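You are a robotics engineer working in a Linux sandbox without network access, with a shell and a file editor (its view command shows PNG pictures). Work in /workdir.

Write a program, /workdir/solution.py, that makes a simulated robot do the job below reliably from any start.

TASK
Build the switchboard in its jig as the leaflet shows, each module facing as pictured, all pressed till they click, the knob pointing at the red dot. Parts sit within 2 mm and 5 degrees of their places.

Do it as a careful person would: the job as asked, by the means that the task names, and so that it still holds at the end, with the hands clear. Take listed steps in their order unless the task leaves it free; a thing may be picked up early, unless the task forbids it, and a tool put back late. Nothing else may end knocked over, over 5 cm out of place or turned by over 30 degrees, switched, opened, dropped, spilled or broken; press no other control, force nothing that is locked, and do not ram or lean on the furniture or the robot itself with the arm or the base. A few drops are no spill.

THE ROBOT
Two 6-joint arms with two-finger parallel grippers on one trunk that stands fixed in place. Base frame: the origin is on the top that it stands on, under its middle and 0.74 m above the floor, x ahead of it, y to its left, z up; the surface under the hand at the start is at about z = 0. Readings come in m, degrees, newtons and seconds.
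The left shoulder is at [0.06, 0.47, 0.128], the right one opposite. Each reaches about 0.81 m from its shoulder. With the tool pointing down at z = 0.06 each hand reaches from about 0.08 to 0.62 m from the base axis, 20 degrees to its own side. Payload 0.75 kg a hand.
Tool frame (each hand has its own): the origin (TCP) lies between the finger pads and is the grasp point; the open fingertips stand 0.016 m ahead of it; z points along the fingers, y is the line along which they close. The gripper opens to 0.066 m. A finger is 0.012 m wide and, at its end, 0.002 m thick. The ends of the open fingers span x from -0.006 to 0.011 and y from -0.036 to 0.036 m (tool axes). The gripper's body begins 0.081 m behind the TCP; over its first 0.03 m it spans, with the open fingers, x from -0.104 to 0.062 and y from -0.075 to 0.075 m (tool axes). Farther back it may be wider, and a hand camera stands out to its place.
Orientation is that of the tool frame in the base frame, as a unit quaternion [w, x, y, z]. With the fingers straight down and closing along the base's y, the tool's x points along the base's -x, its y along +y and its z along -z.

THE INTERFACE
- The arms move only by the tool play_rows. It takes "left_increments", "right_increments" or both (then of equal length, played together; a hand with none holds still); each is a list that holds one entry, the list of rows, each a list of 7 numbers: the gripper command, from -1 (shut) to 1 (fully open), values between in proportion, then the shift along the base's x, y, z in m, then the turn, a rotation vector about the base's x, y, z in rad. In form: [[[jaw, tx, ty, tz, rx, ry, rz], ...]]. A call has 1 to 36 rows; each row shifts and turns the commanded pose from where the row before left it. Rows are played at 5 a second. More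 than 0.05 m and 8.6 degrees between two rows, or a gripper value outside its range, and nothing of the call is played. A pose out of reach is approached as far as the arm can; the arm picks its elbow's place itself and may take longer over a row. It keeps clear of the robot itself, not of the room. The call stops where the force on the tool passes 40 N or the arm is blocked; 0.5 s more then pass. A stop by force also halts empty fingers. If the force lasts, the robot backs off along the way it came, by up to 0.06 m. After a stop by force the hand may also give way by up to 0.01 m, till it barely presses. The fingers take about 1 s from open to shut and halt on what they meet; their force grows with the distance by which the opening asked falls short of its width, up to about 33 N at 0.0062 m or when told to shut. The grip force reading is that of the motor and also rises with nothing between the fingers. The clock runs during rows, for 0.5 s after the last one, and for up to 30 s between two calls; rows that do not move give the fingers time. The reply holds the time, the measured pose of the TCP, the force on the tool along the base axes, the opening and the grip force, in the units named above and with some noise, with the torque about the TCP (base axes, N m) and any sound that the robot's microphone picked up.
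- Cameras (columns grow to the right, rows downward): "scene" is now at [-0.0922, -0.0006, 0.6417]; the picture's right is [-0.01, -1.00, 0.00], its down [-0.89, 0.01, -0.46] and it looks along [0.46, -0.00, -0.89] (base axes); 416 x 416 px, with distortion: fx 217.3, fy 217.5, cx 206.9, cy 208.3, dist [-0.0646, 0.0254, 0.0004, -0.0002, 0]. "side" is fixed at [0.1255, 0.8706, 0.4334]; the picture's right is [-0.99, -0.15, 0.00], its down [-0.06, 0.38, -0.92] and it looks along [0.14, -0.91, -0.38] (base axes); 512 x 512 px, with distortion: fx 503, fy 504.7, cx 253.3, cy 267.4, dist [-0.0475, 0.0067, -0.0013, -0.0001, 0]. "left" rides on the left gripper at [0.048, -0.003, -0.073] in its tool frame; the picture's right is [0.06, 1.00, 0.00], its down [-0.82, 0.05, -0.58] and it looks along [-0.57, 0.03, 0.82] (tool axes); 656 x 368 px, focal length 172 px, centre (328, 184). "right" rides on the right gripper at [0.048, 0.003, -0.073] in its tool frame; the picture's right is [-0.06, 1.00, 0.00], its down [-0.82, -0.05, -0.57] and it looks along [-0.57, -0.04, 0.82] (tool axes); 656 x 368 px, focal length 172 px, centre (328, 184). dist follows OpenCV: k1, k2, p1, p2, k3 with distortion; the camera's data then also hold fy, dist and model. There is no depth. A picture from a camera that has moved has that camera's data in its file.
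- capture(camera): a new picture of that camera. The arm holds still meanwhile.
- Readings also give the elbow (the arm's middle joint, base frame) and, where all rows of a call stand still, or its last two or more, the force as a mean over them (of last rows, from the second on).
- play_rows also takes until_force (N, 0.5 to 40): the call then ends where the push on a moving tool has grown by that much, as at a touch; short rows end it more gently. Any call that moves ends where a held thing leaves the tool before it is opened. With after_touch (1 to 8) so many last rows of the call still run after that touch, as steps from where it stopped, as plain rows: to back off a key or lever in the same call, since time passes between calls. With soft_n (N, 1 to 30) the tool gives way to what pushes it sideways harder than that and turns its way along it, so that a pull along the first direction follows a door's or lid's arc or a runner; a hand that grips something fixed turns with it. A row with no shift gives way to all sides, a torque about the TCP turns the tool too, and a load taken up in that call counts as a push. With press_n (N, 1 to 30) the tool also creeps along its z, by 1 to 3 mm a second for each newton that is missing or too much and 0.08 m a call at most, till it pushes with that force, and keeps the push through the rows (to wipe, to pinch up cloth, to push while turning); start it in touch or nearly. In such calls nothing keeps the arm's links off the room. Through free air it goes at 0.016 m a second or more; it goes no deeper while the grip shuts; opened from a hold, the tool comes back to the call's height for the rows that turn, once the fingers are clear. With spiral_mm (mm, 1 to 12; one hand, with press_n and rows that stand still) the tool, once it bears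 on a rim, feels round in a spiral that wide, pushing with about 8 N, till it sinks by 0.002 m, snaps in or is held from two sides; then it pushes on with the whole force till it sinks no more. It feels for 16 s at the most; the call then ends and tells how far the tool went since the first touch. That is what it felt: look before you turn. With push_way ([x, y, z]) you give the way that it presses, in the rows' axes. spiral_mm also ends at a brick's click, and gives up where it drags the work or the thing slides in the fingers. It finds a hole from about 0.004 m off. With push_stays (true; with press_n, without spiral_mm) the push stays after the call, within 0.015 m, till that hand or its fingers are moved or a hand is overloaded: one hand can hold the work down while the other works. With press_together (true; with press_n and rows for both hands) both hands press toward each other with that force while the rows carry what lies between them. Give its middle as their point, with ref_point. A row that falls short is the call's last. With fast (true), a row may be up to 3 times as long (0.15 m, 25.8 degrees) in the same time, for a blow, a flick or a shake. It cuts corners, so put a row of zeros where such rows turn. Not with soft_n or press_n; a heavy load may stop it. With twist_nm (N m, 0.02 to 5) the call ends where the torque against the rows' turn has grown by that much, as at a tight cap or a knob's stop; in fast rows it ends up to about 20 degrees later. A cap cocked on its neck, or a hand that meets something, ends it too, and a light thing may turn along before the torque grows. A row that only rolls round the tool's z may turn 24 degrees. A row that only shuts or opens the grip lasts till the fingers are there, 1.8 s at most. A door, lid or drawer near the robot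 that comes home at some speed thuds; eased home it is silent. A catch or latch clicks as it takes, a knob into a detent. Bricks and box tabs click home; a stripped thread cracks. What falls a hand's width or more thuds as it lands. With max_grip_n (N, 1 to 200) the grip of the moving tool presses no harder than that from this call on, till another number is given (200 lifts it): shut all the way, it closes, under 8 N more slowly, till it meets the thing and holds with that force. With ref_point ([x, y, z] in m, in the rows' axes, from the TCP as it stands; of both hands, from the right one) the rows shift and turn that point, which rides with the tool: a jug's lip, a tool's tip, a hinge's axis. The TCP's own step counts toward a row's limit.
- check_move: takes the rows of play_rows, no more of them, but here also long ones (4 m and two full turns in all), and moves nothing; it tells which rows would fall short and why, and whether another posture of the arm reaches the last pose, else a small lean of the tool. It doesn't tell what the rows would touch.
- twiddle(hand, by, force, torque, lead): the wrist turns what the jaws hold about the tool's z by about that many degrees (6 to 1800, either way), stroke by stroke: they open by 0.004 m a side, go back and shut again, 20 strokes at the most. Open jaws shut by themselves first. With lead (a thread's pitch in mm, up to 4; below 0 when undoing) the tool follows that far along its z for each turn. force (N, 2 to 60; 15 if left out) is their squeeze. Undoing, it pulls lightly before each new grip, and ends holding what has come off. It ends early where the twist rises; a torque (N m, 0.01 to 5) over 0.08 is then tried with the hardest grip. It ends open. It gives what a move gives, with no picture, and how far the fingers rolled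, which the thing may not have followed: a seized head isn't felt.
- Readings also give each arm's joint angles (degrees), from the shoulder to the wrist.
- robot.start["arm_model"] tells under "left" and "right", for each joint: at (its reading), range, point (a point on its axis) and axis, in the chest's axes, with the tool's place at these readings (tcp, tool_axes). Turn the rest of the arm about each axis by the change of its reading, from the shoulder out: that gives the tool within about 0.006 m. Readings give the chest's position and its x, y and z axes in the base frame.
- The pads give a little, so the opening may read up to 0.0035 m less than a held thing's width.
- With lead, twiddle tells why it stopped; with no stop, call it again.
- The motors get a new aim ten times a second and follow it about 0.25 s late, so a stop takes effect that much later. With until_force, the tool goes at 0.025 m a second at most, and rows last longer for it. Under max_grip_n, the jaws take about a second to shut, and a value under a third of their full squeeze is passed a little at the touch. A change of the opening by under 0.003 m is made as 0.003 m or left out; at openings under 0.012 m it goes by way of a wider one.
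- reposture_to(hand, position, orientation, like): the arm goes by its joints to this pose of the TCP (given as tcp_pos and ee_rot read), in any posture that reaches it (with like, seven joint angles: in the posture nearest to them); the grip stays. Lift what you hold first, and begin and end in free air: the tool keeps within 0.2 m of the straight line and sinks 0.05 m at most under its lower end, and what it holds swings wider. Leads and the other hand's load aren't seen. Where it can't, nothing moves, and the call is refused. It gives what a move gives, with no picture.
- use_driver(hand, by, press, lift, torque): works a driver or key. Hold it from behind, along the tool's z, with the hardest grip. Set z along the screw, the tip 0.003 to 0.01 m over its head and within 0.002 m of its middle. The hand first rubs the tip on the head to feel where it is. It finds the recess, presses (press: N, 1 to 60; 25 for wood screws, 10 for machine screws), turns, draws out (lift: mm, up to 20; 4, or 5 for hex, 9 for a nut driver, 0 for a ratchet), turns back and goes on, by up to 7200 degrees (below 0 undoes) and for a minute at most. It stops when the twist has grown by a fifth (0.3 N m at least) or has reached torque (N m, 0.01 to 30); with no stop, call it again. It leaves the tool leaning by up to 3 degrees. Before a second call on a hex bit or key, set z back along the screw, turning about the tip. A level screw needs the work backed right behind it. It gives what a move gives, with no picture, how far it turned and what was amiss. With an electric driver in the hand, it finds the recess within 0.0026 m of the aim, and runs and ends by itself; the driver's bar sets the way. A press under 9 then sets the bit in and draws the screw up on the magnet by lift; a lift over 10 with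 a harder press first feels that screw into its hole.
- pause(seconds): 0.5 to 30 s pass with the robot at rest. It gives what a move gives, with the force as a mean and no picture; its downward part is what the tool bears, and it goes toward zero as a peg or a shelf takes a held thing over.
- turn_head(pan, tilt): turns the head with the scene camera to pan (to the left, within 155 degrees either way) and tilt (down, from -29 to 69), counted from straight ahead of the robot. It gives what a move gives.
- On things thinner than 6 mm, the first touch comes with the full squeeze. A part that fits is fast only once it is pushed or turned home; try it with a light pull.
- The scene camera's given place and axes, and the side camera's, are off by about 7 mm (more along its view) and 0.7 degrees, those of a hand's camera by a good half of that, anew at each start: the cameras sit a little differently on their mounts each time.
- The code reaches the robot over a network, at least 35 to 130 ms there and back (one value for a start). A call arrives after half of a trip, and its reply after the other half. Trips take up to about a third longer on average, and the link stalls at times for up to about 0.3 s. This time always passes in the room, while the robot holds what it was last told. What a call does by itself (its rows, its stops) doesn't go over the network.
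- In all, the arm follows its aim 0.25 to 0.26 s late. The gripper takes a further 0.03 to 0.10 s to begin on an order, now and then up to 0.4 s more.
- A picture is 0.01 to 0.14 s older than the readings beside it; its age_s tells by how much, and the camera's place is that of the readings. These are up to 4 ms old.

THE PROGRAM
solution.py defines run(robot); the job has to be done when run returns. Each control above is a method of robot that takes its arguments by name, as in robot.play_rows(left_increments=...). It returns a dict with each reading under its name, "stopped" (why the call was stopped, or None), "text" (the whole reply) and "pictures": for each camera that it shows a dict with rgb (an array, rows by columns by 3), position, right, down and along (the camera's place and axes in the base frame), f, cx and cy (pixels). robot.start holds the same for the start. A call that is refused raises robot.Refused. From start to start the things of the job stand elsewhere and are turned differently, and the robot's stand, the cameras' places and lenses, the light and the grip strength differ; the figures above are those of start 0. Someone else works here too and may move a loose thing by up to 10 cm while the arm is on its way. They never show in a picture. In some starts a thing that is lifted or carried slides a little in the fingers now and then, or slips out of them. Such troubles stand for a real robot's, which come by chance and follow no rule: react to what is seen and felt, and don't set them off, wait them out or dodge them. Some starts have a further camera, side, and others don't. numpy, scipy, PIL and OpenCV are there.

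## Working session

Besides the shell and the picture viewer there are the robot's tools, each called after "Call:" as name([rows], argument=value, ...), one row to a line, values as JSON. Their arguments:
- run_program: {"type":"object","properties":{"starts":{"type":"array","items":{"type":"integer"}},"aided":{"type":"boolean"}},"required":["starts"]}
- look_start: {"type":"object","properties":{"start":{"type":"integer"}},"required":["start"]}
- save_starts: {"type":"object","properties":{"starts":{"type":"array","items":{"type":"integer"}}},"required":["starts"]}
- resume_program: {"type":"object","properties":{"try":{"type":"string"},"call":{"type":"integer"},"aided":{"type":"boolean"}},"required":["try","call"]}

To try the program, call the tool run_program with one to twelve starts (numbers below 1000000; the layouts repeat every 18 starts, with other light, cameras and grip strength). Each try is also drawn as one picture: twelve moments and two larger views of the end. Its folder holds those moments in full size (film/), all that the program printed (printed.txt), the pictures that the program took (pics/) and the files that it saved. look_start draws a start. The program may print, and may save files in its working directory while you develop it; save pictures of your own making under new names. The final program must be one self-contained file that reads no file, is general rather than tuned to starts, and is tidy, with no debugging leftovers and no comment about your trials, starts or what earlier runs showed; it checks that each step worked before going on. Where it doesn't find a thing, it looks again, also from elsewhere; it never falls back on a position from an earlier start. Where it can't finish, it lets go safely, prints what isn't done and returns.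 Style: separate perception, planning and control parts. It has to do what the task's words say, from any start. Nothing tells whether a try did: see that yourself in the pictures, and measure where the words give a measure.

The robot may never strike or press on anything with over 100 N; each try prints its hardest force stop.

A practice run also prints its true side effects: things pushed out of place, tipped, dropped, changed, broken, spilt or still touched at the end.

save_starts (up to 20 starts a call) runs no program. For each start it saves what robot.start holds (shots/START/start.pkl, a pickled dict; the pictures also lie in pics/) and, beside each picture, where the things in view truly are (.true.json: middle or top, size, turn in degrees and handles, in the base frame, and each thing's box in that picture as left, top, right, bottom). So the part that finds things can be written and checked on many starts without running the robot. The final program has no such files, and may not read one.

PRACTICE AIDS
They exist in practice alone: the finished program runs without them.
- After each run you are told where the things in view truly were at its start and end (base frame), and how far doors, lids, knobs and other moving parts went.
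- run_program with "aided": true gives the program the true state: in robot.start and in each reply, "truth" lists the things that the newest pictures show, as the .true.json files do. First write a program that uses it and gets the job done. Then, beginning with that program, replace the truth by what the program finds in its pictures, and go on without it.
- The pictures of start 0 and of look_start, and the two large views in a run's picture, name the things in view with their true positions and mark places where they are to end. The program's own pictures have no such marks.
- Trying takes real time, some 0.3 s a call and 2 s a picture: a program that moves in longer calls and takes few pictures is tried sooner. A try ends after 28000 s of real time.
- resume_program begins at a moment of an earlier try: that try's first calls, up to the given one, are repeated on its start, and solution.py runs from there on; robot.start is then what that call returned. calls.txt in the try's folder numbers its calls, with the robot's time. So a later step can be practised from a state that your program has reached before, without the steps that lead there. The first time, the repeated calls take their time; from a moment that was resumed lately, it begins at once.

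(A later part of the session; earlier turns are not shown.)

```bash
cd /workdir && for s in 100 103 107; do echo == $s; grep -E "DROPPED|fallen|PICK|PUT|SEAT|SLIDE|MISHAP|SECURED" runs/041_start$s/dbg.txt | sed "s/<run_path>.Mishap: //; s/\['_persist.*//" | cut -c1-150 | head -42; done
```

```text
== 100
#47 86s PICK left grid (0.143,0.080,0.000) upright y79 lean 15 w26 
#52 98s !!! MISHAP the grid is not where it was 
#55 103s PICK left grid (0.213,0.094,-0.001) upright y76 lean 1 w26 
#63 116s SEAT left grid
#76 137s SECURED grid
#76 137s PICK right pilot (0.257,-0.331,0.008) left side y-32 lean 39 w45 
#85 154s PUT right pilot (0.200,0.120,0.000) upright y120
#94 170s PICK left pilot (0.201,0.122,-0.000) upright y120 lean 0 w45 
#103 187s SEAT left pilot
#107 194s DROPPED pilot call [-1, 0.7726161828095436] row 2 tcp [0.3351, 0.1048, 0.1669] seat [0.331 0.099 0.022] 0.0
#107 194s !!! MISHAP the left arm was stopped 
#109 195s    fallen pilot [0.334 0.105] -> pilot 1.52 (0.331,0.097,0.023) upright y90 tilt 5
#109 195s PICK left pilot (0.331,0.097,0.024) upright y90 lean 5 w45 
#117 210s SEAT left pilot
#133 230s SECURED pilot
#133 230s PICK right rocker (0.313,-0.156,0.008) right side y98 lean 38 w45 
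#142 245s PUT right rocker (0.200,0.120,0.000) upright y-60
#152 263s PICK left rocker (0.200,0.121,0.000) upright y-60 lean 0 w45 
#161 279s SEAT left rocker
#168 288s DROPPED rocker call [-1, 0.6860749432741918] row 1 tcp [0.3331, 0.0632, 0.1394] seat [0.331 0.076 0.022] 0.0
#168 288s !!! MISHAP the left arm was stopped 
#168 288s SLIDE right rocker (0.203,-0.192,0.008) right side y131 [ 0.018 -0.03   0.   ] [ 0.  0. -1.]
#182 314s SLIDE right rocker (0.214,-0.210,0.007) right side y131 [0.033 0.012 0.   ] [ 0.  0. -1.]
#196 338s SLIDE right rocker (0.243,-0.196,0.008) right side y131 [0.035 0.    0.   ] [ 0.  0. -1.]
#209 359s SLIDE right rocker (0.274,-0.193,0.008) right side y131 [ 0.006 -0.034  0.   ] [ 0.  0. -1.]
#222 380s SLIDE right rocker (0.276,-0.220,0.008) right side y132 [-0.027  0.022  0.   ] [ 0.  0. -1.]
#234 400s SLIDE right rocker (0.275,-0.219,0.007) right side y131 [-0.027  0.022  0.   ] [ 0.  0. -1.]
#243 419s SLIDE right rocker (0.275,-0.217,0.007) right side y130 [-0.027  0.022  0.   ] [ 0.  0. -1.]
#254 439s SLIDE right rocker (0.268,-0.207,0.006) right side y131 [0.006 0.034 0.   ] [ 0.  0. -1.]
#267 460s SLIDE right rocker (0.271,-0.194,0.007) right side y131 [ 0.006 -0.034  0.   ] [ 0.  0. -1.]
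#280 482s SLIDE right rocker (0.273,-0.223,0.007) right side y132 [ 0.006 -0.034  0.   ] [ 0.  0. -1.]
#293 504s SLIDE right rocker (0.275,-0.250,0.008) right side y132 [-0.027  0.022  0.   ] [ 0.  0. -1.]
#304 523s SLIDE right rocker (0.276,-0.248,0.007) right side y131 [-0.027  0.022  0.   ] [ 0.  0. -1.]
#318 545s !!! MISHAP the rocker is not getting to its seat 
#319 548s SLIDE right rocker (0.275,-0.245,0.007) right side y132 [ 0.033 -0.012  0.   ] [ 0.  0. -1.]
#331 569s SLIDE right rocker (0.303,-0.253,0.008) right side y132 [ 0.006 -0.034  0.   ] [ 0.  0. -1.]
#344 590s SLIDE right rocker (0.306,-0.279,0.007) right side y132 [-0.027  0.022  0.   ] [ 0.  0. -1.]
#359 614s SLIDE right rocker (0.306,-0.277,0.008) right side y132 [-0.027  0.022  0.   ] [ 0.  0. -1.]
#373 638s SLIDE right rocker (0.306,-0.274,0.007) right side y131 [ 0.033 -0.012  0.   ] [ 0.  0. -1.]
#387 663s SLIDE right rocker (0.335,-0.281,0.008) right side y132 [ 0.006 -0.034  0.   ] [ 0.  0. -1.]
#399 684s SLIDE right rocker (0.340,-0.311,0.008) right side y133 [-0.027  0.022  0.   ] [ 0.  0. -1.]
#413 708s SLIDE right rocker (0.338,-0.307,0.007) right side y132 [-0.027  0.022  0.   ] [ 0.  0. -1.]
== 103
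#47 86s PICK left grid (0.157,0.265,0.000) upright y149 lean 20 w13 
#56 100s PUT left grid (0.200,-0.060,-0.001) upright y-90
#66 120s PICK right grid (0.197,-0.062,0.001) upright y-90 lean 0 w26 
#75 137s SEAT right grid
#88 154s SECURED grid
#88 154s PICK right pilot (0.464,-0.204,0.011) left side y-65 lean 25 w45 
#96 169s PUT right pilot (0.440,-0.240,0.000) upright y90
#105 186s PICK right pilot (0.442,-0.239,0.003) upright y90 lean 15 w45 
#113 200s SEAT right pilot
#129 222s SECURED pilot
#129 222s PICK right rocker (0.460,-0.078,0.011) right side y103 lean 25 w45 
#137 232s PUT right rocker (0.440,-0.240,0.000) upright y-90
#146 248s PICK right rocker (0.441,-0.238,0.003) upright y-90 lean 0 w45 
#154 262s SEAT right rocker
#156 268s DROPPED rocker call [-1, 0.8326641408581403] row 8 tcp [0.3508, -0.0326, 0.177] seat [ 0.346 -0.014  0.022] 0.0
#156 268s !!! MISHAP the right arm was stopped 
#156 268s SLIDE right rocker (0.255,-0.261,0.009) right side y-33 [-0.006  0.034  0.   ] [ 0.  0. -1.]
#166 291s SLIDE right rocker (0.253,-0.229,0.008) right side y-33 [-0.006  0.034  0.   ] [ 0.  0. -1.]
#177 310s SLIDE right rocker (0.249,-0.198,0.008) right side y-33 [-0.006  0.034  0.   ] [ 0.  0. -1.]
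#191 334s SLIDE right rocker (0.246,-0.167,0.010) right side y-34 [-0.006  0.034  0.   ] [ 0.  0. -1.]
#202 353s SLIDE right rocker (0.244,-0.137,0.010) right side y-33 [-0.027 -0.022  0.   ] [ 0.  0. -1.]
#213 372s SLIDE right rocker (0.225,-0.156,0.010) right side y-33 [ 0.018 -0.03   0.   ] [ 0.  0. -1.]
#227 395s SLIDE right rocker (0.228,-0.158,0.009) right side y-32 [ 0.018 -0.03   0.   ] [ 0.  0. -1.]
#240 417s SLIDE right rocker (0.240,-0.173,0.009) right side y-30 [-0.027 -0.022  0.   ] [ 0.  0. -1.]
#253 439s SLIDE right rocker (0.223,-0.191,0.010) right side y-29 [0.018 0.03  0.   ] [ 0.  0. -1.]
#267 461s SLIDE right rocker (0.242,-0.162,0.010) right side y-29 [0.006 0.034 0.   ] [ 0.  0. -1.]
#278 481s SLIDE right rocker (0.250,-0.133,0.009) right side y-29 [-0.006  0.034  0.   ] [ 0.  0. -1.]
#291 502s SLIDE right rocker (0.247,-0.103,0.010) right side y-29 [-0.027 -0.022  0.   ] [ 0.  0. -1.]
#304 523s !!! MISHAP the rocker is not getting to its seat 
#305 525s SLIDE right rocker (0.230,-0.121,0.010) right side y-29 [ 0.018 -0.03   0.   ] [ 0.  0. -1.]
#317 546s SLIDE right rocker (0.231,-0.126,0.005) right side y-29 [ 0.018 -0.03   0.   ] [ 0.  0. -1.]
#330 568s SLIDE right rocker (0.235,-0.123,0.008) right side y-28 [ 0.006 -0.034  0.   ] [ 0.  0. -1.]
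#344 591s SLIDE right rocker (0.240,-0.139,0.009) right side y-26 [-0.027 -0.022  0.   ] [ 0.  0. -1.]
#357 614s SLIDE right rocker (0.220,-0.156,0.010) right side y-27 [-0.006 -0.034  0.   ] [ 0.  0. -1.]
#370 636s SLIDE right rocker (0.219,-0.187,0.010) right side y-25 [-0.006 -0.034  0.   ] [ 0.  0. -1.]
#384 659s SLIDE right rocker (0.218,-0.216,0.010) right side y-22 [0.027 0.022 0.   ] [ 0.  0. -1.]
#398 681s SLIDE right rocker (0.236,-0.201,0.010) right side y-22 [0.006 0.034 0.   ] [ 0.  0. -1.]
#409 701s SLIDE right rocker (0.245,-0.171,0.010) right side y-22 [-0.033  0.012  0.   ] [ 0.  0. -1.]
#420 721s SLIDE right rocker (0.216,-0.158,0.010) right side y-22 [0.035 0.    0.   ] [ 0.  0. -1.]
#434 743s SLIDE right rocker (0.226,-0.158,0.009) right side y-22 [ 0.018 -0.03   0.   ] [ 0.  0. -1.]
#447 765s SLIDE right rocker (0.229,-0.158,0.009) right side y-22 [ 0.018 -0.03   0.   ] [ 0.  0. -1.]
#460 787s !!! MISHAP the rocker is not getting to its seat 
== 107
#24 47s !!! MISHAP <run_path>.Shortfall: the right arm fell short 
#52 89s PICK left grid (0.159,0.309,0.000) upright y172 lean 0 w26 
#55 97s PICK left grid (0.162,0.307,-0.001) upright y-8 lean 0 w26 
#59 101s !!! MISHAP the grid is not where it was 
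#62 105s PICK left grid (0.219,0.273,-0.002) upright y-9 lean 1 w26 
#70 115s SEAT left grid
#83 134s SECURED grid
#83 134s PICK right pilot (0.271,-0.217,0.010) left side y-177 lean 21 w32 
#92 155s PUT right pilot (0.192,0.016,0.010) left side y60
#102 173s PICK left pilot (0.193,0.018,0.009) left side y60 lean 47 w45 
#111 190s PUT left pilot (0.200,0.180,0.000) upright y-150
#120 207s PICK left pilot (0.202,0.179,0.000) upright y-150 lean 0 w45 
#128 217s SEAT left pilot
#133 227s DROPPED pilot call [-1, 0.49603692158750806] row 1 tcp [0.3392, 0.1614, 0.1355] seat [0.354 0.156 0.022] 0.0
#133 227s !!! MISHAP the left arm was stopped 
#135 229s    fallen pilot [0.351 0.163] -> None
#147 251s    fallen pilot [0.354 0.135] -> pilot 1.17 (0.349,0.140,0.051) left side y-98 tilt 1
#147 251s PICK left pilot (0.350,0.139,0.051) left side y-98 lean 32 w45 
#149 262s PICK right pilot (0.350,0.139,0.052) left side y-99 lean 37 w45 
#152 272s PICK left pilot (0.349,0.139,0.049) left side y-98 lean 25 w45 
#161 289s PUT left pilot (0.440,0.240,0.000) upright y-120
#171 305s PICK left pilot (0.441,0.238,0.001) upright y-120 lean 0 w45 
#179 316s SEAT left pilot
#194 336s SECURED pilot
#194 336s PICK right rocker (0.228,-0.023,0.008) right side y150 lean 25 w45 
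#203 352s PUT right rocker (0.200,0.150,0.000) upright y-60
#212 367s PICK left rocker (0.200,0.152,0.000) upright y-60 lean 0 w45 
#221 384s SEAT left rocker
#237 404s SECURED rocker
#237 404s PICK right rocker (0.258,-0.131,0.009) right side y176 lean 32 w45 
#246 420s PUT right rocker (0.200,0.120,0.000) upright y-60
#256 436s PICK left rocker (0.199,0.123,-0.000) upright y-60 lean 0 w45 
#265 452s SEAT left rocker
#272 462s DROPPED rocker call [-1, 0.3384159395975017] row 0 tcp [0.3383, 0.0976, 0.1266] seat [0.354 0.11  0.022] 0.0
#272 462s !!! MISHAP the left arm was stopped 
#272 462s SLIDE right rocker (0.229,-0.387,0.011) right side y-88 [0.033 0.012 0.   ] [-0.18  -0.104 -0.978]
#287 486s SLIDE right rocker (0.260,-0.378,0.010) right side y-89 [0.035 0.    0.   ] [ 0.  0. -1.]
#300 506s SLIDE right rocker (0.294,-0.379,0.010) right side y-88 [-0.006  0.034  0.   ] [ 0.  0. -1.]
#313 524s SLIDE right rocker (0.289,-0.348,0.010) right side y-88 [0.035 0.    0.   ] [ 0.  0. -1.]
#326 542s SLIDE right rocker (0.322,-0.348,0.010) right side y-88 [-0.035  0.     0.   ] [ 0.  0. -1.]
#339 561s SLIDE right rocker (0.292,-0.348,0.010) right side y-87 [-0.006  0.034  0.   ] [ 0.  0. -1.]
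#351 578s SLIDE right rocker (0.286,-0.317,0.010) right side y-87 [0.035 0.    0.   ] [ 0.  0. -1.]
```

```bash
cd /workdir && for s in 102 105; do echo == $s; grep -E "DROPPED|fallen|PICK|PUT|SEAT|MISHAP|SECURED|recogn|PRESS" runs/041_start$s/dbg.txt | awk '/DROPPED/{p=1} p{print} /SECURED/{p=0}' | sed "s/<run_path>.Mishap: //; s/\['_persist.*//; s/call \[.*\] row . //" | cut -c1-130 | grep -v "was stopped"| head -70; done; for s in 101 104 106 107; do echo == $s; grep -E "DROPPED|fallen" runs/041_start$s/dbg.txt | sed "s/call \[.*\] row . //" | cut -c1-130 | head -24; done
```

```text
== 102
#117 206s DROPPED pilot call [-1, 0.6919833825212363] row 19 tcp [0.3229, 0.0426, 0.1807] seat [0.302 0.063 0.022] 0.0
#119 207s    fallen pilot [0.335 0.056] -> pilot 1.25 (0.448,0.104,0.007) left side y-122 tilt 2
#119 207s PICK left pilot (0.448,0.104,0.007) left side y-122 lean 26 w45 
#127 222s PUT left pilot (0.410,0.150,0.000) upright y-120
#136 236s PICK left pilot (0.409,0.150,0.001) upright y-120 lean 0 w45 
#144 246s SEAT left pilot
#161 267s SECURED pilot
#276 443s DROPPED rocker tcp [0.2885, -0.0252, 0.1558] seat [ 0.302 -0.006  0.022] 0.0
#278 445s    fallen rocker [ 0.3   -0.009] -> rocker 1.36 (0.284,-0.015,0.040) upright y-87 tilt 3
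#278 445s PICK right rocker (0.285,-0.014,0.041) upright y-87 lean 2 w45 
#286 463s SEAT right rocker
#303 484s SECURED rocker
#344 538s DROPPED outlet tcp [0.286, -0.0998, 0.1191] seat [ 0.302 -0.086  0.022] 0.0
#346 540s    fallen outlet [ 0.298 -0.091] -> outlet 1.25 (0.298,-0.085,0.032) upright y-89 tilt 22
#346 540s PICK right outlet (0.298,-0.085,0.032) upright y-89 lean 22 w45 
#354 554s SEAT right outlet
#369 574s SECURED outlet
== 105
#84 140s DROPPED grid tcp [0.3423, -0.0743, 0.0956] seat [ 0.352 -0.083  0.03 ] 0.0
#87 143s    recognise [ 0.354 -0.086] -> None
#87 143s    fallen grid [ 0.354 -0.086] -> grid 1.25 (0.349,-0.083,0.033) upright y-89 tilt 5
#87 143s PICK right grid (0.349,-0.083,0.033) upright y-89 lean 5 w26 
#89 160s    recognise [ 0.349 -0.083] -> None
#91 162s    recognise [ 0.35  -0.083] -> None
#95 167s SEAT right grid
#108 183s SECURED grid
#135 225s DROPPED pilot tcp [0.4334, -0.0502, 0.1708] seat [ 0.351 -0.002  0.022] 0.0
#137 226s    fallen pilot [ 0.447 -0.048] -> None
#142 238s    recognise [ 0.495 -0.182] -> None
#151 253s    recognise [ 0.495 -0.182] -> None
#160 270s    recognise [ 0.486 -0.176] -> None
#166 281s    fallen pilot [ 0.351 -0.023] -> rocker 1.16 (0.468,-0.189,0.025) right side y-139 tilt 26
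#168 286s    fallen pilot [ 0.352 -0.143] -> rocker 1.15 (0.472,-0.194,0.020) right side y-141 tilt 28
#170 292s    recognise [ 0.251 -0.222] -> rocker 1.34 (0.229,-0.231,0.011) right side y-152
#170 292s    fallen outlet [ 0.244 -0.223] -> regulator 1.05 (0.202,-0.079,-0.002) right side y25 tilt 8
#170 292s    fallen pilot [ 0.244 -0.223] -> pilot 1.08 (0.311,-0.118,0.042) near end y28 tilt 44
#170 292s    fallen regulator [ 0.244 -0.223] -> outlet 1.36 (0.332,-0.118,0.087) face down y3 tilt 27
#170 292s    fallen rocker [ 0.244 -0.223] -> None
#170 292s PICK left pilot (0.313,-0.117,0.041) near end y29 lean 39 w22 
#173 314s !!! MISHAP the pilot is not where it was 
#176 318s    fallen pilot [ 0.328 -0.116] -> pilot 1.23 (0.473,-0.195,0.021) right side y-141 tilt 31
#176 318s    fallen rocker [ 0.328 -0.116] -> None
#176 318s PICK right pilot (0.473,-0.195,0.022) right side y-141 lean 13 w45 
#185 343s PUT right pilot (0.500,-0.046,0.010) right side y-90
#195 359s PICK left pilot (0.500,-0.044,0.009) right side y-90 lean 47 w45 
#204 375s PUT left pilot (0.380,0.120,0.000) upright y60
#213 390s PICK left pilot (0.381,0.118,0.002) upright y60 lean 15 w45 
#221 400s SEAT left pilot
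#241 422s SECURED pilot
#292 506s DROPPED rocker tcp [0.3395, -0.0361, 0.1391] seat [ 0.351 -0.025  0.022] 0.0
#294 509s    fallen rocker [ 0.348 -0.03 ] -> rocker 1.32 (0.347,-0.037,0.044) upright y-87 tilt 40
#294 509s PICK right rocker (0.347,-0.037,0.044) upright y-88 lean 14 w45 
#302 527s PUT right rocker (0.500,-0.120,0.000) upright y-90
#312 541s PICK right rocker (0.501,-0.118,0.000) upright y-91 lean 15 w45 
#320 551s SEAT right rocker
#336 571s SECURED rocker
#369 622s DROPPED rocker tcp [0.3023, -0.0993, 0.2312] seat [ 0.352 -0.048  0.022] 0.0
#371 624s    fallen rocker [ 0.315 -0.101] -> rocker 1.13 (0.164,-0.152,0.023) far end y6 tilt 0
#393 665s !!! MISHAP the rocker is not where it was 
#396 668s    recognise [ 0.119 -0.135] -> rocker 1.25 (0.122,-0.164,0.008) right side y-77
#396 668s PICK right rocker (0.122,-0.164,0.008) right side y-77 lean 21 w32 
#404 681s PUT right rocker (0.230,-0.287,0.010) right side y-90
#414 697s PICK right rocker (0.232,-0.287,0.009) right side y-90 lean 32 w45 
#422 709s PUT right rocker (0.230,-0.240,0.000) upright y-60
#431 723s PICK right rocker (0.231,-0.239,0.001) upright y-60 lean 0 w45 
#439 734s SEAT right rocker
#454 754s SECURED rocker
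#530 892s DROPPED rocker tcp [0.2921, -0.1186, 0.1606] seat [ 0.352 -0.071  0.022] 0.0
#532 894s    fallen outlet [ 0.305 -0.123] -> outlet 1.14 (0.224,-0.220,-0.001) far end y141 tilt 13
#532 894s    fallen regulator [ 0.305 -0.123] -> None
#532 894s    fallen rocker [ 0.305 -0.123] -> None
#534 906s    recognise [ 0.364 -0.379] -> outlet 1.35 (0.366,-0.376,-0.000) upright y6
#536 909s    recognise [ 0.49  -0.481] -> regulator 1.37 (0.489,-0.484,0.000) upright y-137
#561 948s    fallen rocker [ 0.351 -0.023] -> None
#563 952s    fallen rocker [ 0.352 -0.143] -> None
#565 956s    recognise [ 0.252 -0.222] -> rocker 1.32 (0.227,-0.217,0.011) left side y-9
#565 956s    fallen outlet [ 0.239 -0.223] -> outlet 1.10 (0.315,-0.130,0.044) left side y2 tilt 44
#565 956s    fallen regulator [ 0.239 -0.223] -> None
#565 956s PICK right rocker (0.227,-0.217,0.011) left side y-9 lean 30 w45 
#573 971s PUT right rocker (0.200,-0.210,0.000) upright y150
#583 988s PICK right rocker (0.202,-0.208,0.001) upright y150 lean 0 w45 
#591 1002s SEAT right rocker
#608 1028s SECURED rocker
#702 1178s DROPPED plate tcp [0.3129, -0.0919, 0.1367] seat [ 0.352 -0.083  0.04 ] 0.0
#704 1180s    recognise [ 0.355 -0.086] -> plate 1.23 (0.355,-0.043,-0.000) upright y83
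#706 1187s    recognise [ 0.355 -0.043] -> None
#706 1187s    fallen plate [ 0.355 -0.043] -> plate 1.30 (0.353,-0.065,0.011) upright y89 tilt 5
#706 1187s !!! MISHAP the plate cannot be taken as it lies 
== 101
#62 112s DROPPED grid tcp [0.24, 0.1094, 0.1365] seat [0.289 0.027 0.03 ] 0.0
#115 193s    fallen pilot [0.283 0.154] -> None
#198 336s DROPPED rocker tcp [0.2904, 0.0688, 0.1348] seat [0.289 0.084 0.022] 0.0
== 104
#74 129s DROPPED grid tcp [0.2229, -0.0702, 0.1317] seat [ 0.168 -0.017  0.03 ] 0.0
#314 476s DROPPED rocker tcp [0.1617, -0.053, 0.1651] seat [ 0.168 -0.051  0.022] 0.0
== 106
#144 245s DROPPED pilot tcp [0.24, 0.1133, 0.1181] seat [0.232 0.094 0.022] 0.0
#146 247s    fallen pilot [0.227 0.102] -> pilot 1.20 (0.213,0.094,0.049) right side y108 tilt 2
#224 383s DROPPED rocker tcp [0.2444, 0.0711, 0.1288] seat [0.232 0.071 0.022] 0.0
== 107
#133 227s DROPPED pilot tcp [0.3392, 0.1614, 0.1355] seat [0.354 0.156 0.022] 0.0
#135 229s    fallen pilot [0.351 0.163] -> None
#147 251s    fallen pilot [0.354 0.135] -> pilot 1.17 (0.349,0.140,0.051) left side y-98 tilt 1
#272 462s DROPPED rocker tcp [0.3383, 0.0976, 0.1266] seat [0.354 0.11  0.022] 0.0
#796 1233s    fallen rocker [ 0.286 -0.121] -> None
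#813 1264s    fallen rocker [0.354 0.106] -> rocker 1.34 (0.362,0.104,0.041) upright y-111 tilt 9
#897 1402s DROPPED rocker tcp [0.3399, 0.0757, 0.1384] seat [0.354 0.087 0.022] 0.0
#899 1404s    fallen rocker [0.355 0.084] -> rocker 1.15 (0.356,0.078,0.041) upright y-98 tilt 23
#938 1471s DROPPED regulator tcp [0.3342, 0.0391, 0.1095] seat [0.354 0.052 0.022] 0.0
#940 1473s    fallen regulator [0.353 0.047] -> regulator 1.37 (0.358,0.053,0.032) upright y-90 tilt 23
#1067 1686s DROPPED knob tcp [0.3433, 0.0562, 0.1251] seat [0.354 0.052 0.052] 0.0
#1069 1687s    fallen knob [0.353 0.054] -> None
#1120 1786s    fallen knob [0.354 0.135] -> None
#1122 1794s    fallen knob [0.354 0.015] -> None
```

```bash
cd /workdir && wc -l src/*.py && cat b.sh && cat build.py && cat tmp/drop.py && ls runs | tail -15
```

```text
    87 src/a_head.py
   145 src/b_shape.py
   112 src/c_parts.py
   216 src/d_vision.py
   270 src/e_search.py
    77 src/e_track.py
   113 src/f_chain.py
   520 src/g1_planning.py
   103 src/g2_bench.py
   165 src/h_arm.py
   535 src/i_job.py
  2343 total
#!/bin/bash
# b.sh [run call [experiment.py]] : development build; with arguments, for resume_program from a snapshot
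cd /workdir
if [ -n "$1" ]; then echo "REPLAY=('$1',$2)" > tmp/replay.py; else echo "REPLAY=None" > tmp/replay.py; fi
python3 build.py tmp/rec.py tmp/replay.py tmp/dev.py $3 && python3 -c "import ast;ast.parse(open('solution.py').read())"
import sys,glob
# build.py [extra files...]  -> solution.py
names=sorted(glob.glob('/workdir/src/*.py'))+sys.argv[1:]
open('/workdir/solution.py','w').write('\n\n'.join(open(n).read() for n in names))
# dev only: opens the jaws at random moments on the way to a seat
DROP_P = globals().get('DROP_P', 0.5)
_drop = {'at': None, 'rng': None, 'done': {}}
def _arm_drop(s, arm, f):
    if _drop['rng'] is None: _drop['rng'] = np.random.default_rng(int(abs(f[0, 3]) * 1e7) + globals().get('DROP_SEED', 0))
    rng = _drop['rng']; key = len(s.bench.fitted); kinds = globals().get('DROP_KINDS')
    _drop['at'] = None
    if _drop['done'].get(key, 0) < globals().get('DROP_MAX', 1) and rng.random() < DROP_P and (not kinds or arm.part.kind in kinds):
        call = int(rng.choice([0, 0, 0, 1, 2, 3, 4])); _drop.update(at=[call, rng.uniform(0.45, 0.85) if call == 0 else rng.uniform(0, 0.9)], key=key, arm=arm, seat=f)
_wrap(Fitter, 'seat', before=_arm_drop)
_rec_getattr = Recorder.__getattr__
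def _dropping(s, name):
    call = _rec_getattr(s, name)
    if name != 'play_rows': return call
    def play(**kw):
        (k, (rows,)), = kw.items(); at = _drop['at']
        if at is None or not k.startswith(_drop['arm'].side) or _drop['arm'].part is None: return call(**kw)
        at[0] -= 1
        if at[0] >= 0: return call(**kw)
        arm = _drop['arm']; _drop['at'] = None; _drop['done'][_drop['key']] = _drop['done'].get(_drop['key'], 0) + 1
        n = max(0, int(at[1] * len(rows)) - 1); jaw = min(1, 2 * (arm.opening + 0.012) / FULL_OPENING - 1)
        rows = rows[:n] + [[jaw, *r[1:]] for r in rows[n:n + 2]]
        call(**{k: [rows + [[jaw, 0, 0, 0, 0, 0, 0]]]})
        r = dict(call(**{k: [[[jaw, 0, 0, 0.025, 0, 0, 0]] * 2 + [[-1, 0, 0, 0, 0, 0, 0]]]})); r['stopped'] = 'dropped'
        dbg('DROPPED', arm.part.kind, 'call', at, 'row', n, 'tcp', r[arm.side + '_tcp_pos'], 'seat', _drop['seat'][:3, 3], r[arm.side + '_grip_width'])
        return r
    return play
Recorder.__getattr__ = _dropping
MAX_CALLS = 1300
039_start143
039_start144
039_start145
039_start146
039_start147
039_start148
040_start137
041_start100
041_start101
041_start102
041_start103
041_start104
041_start105
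041_start106
041_start107
```

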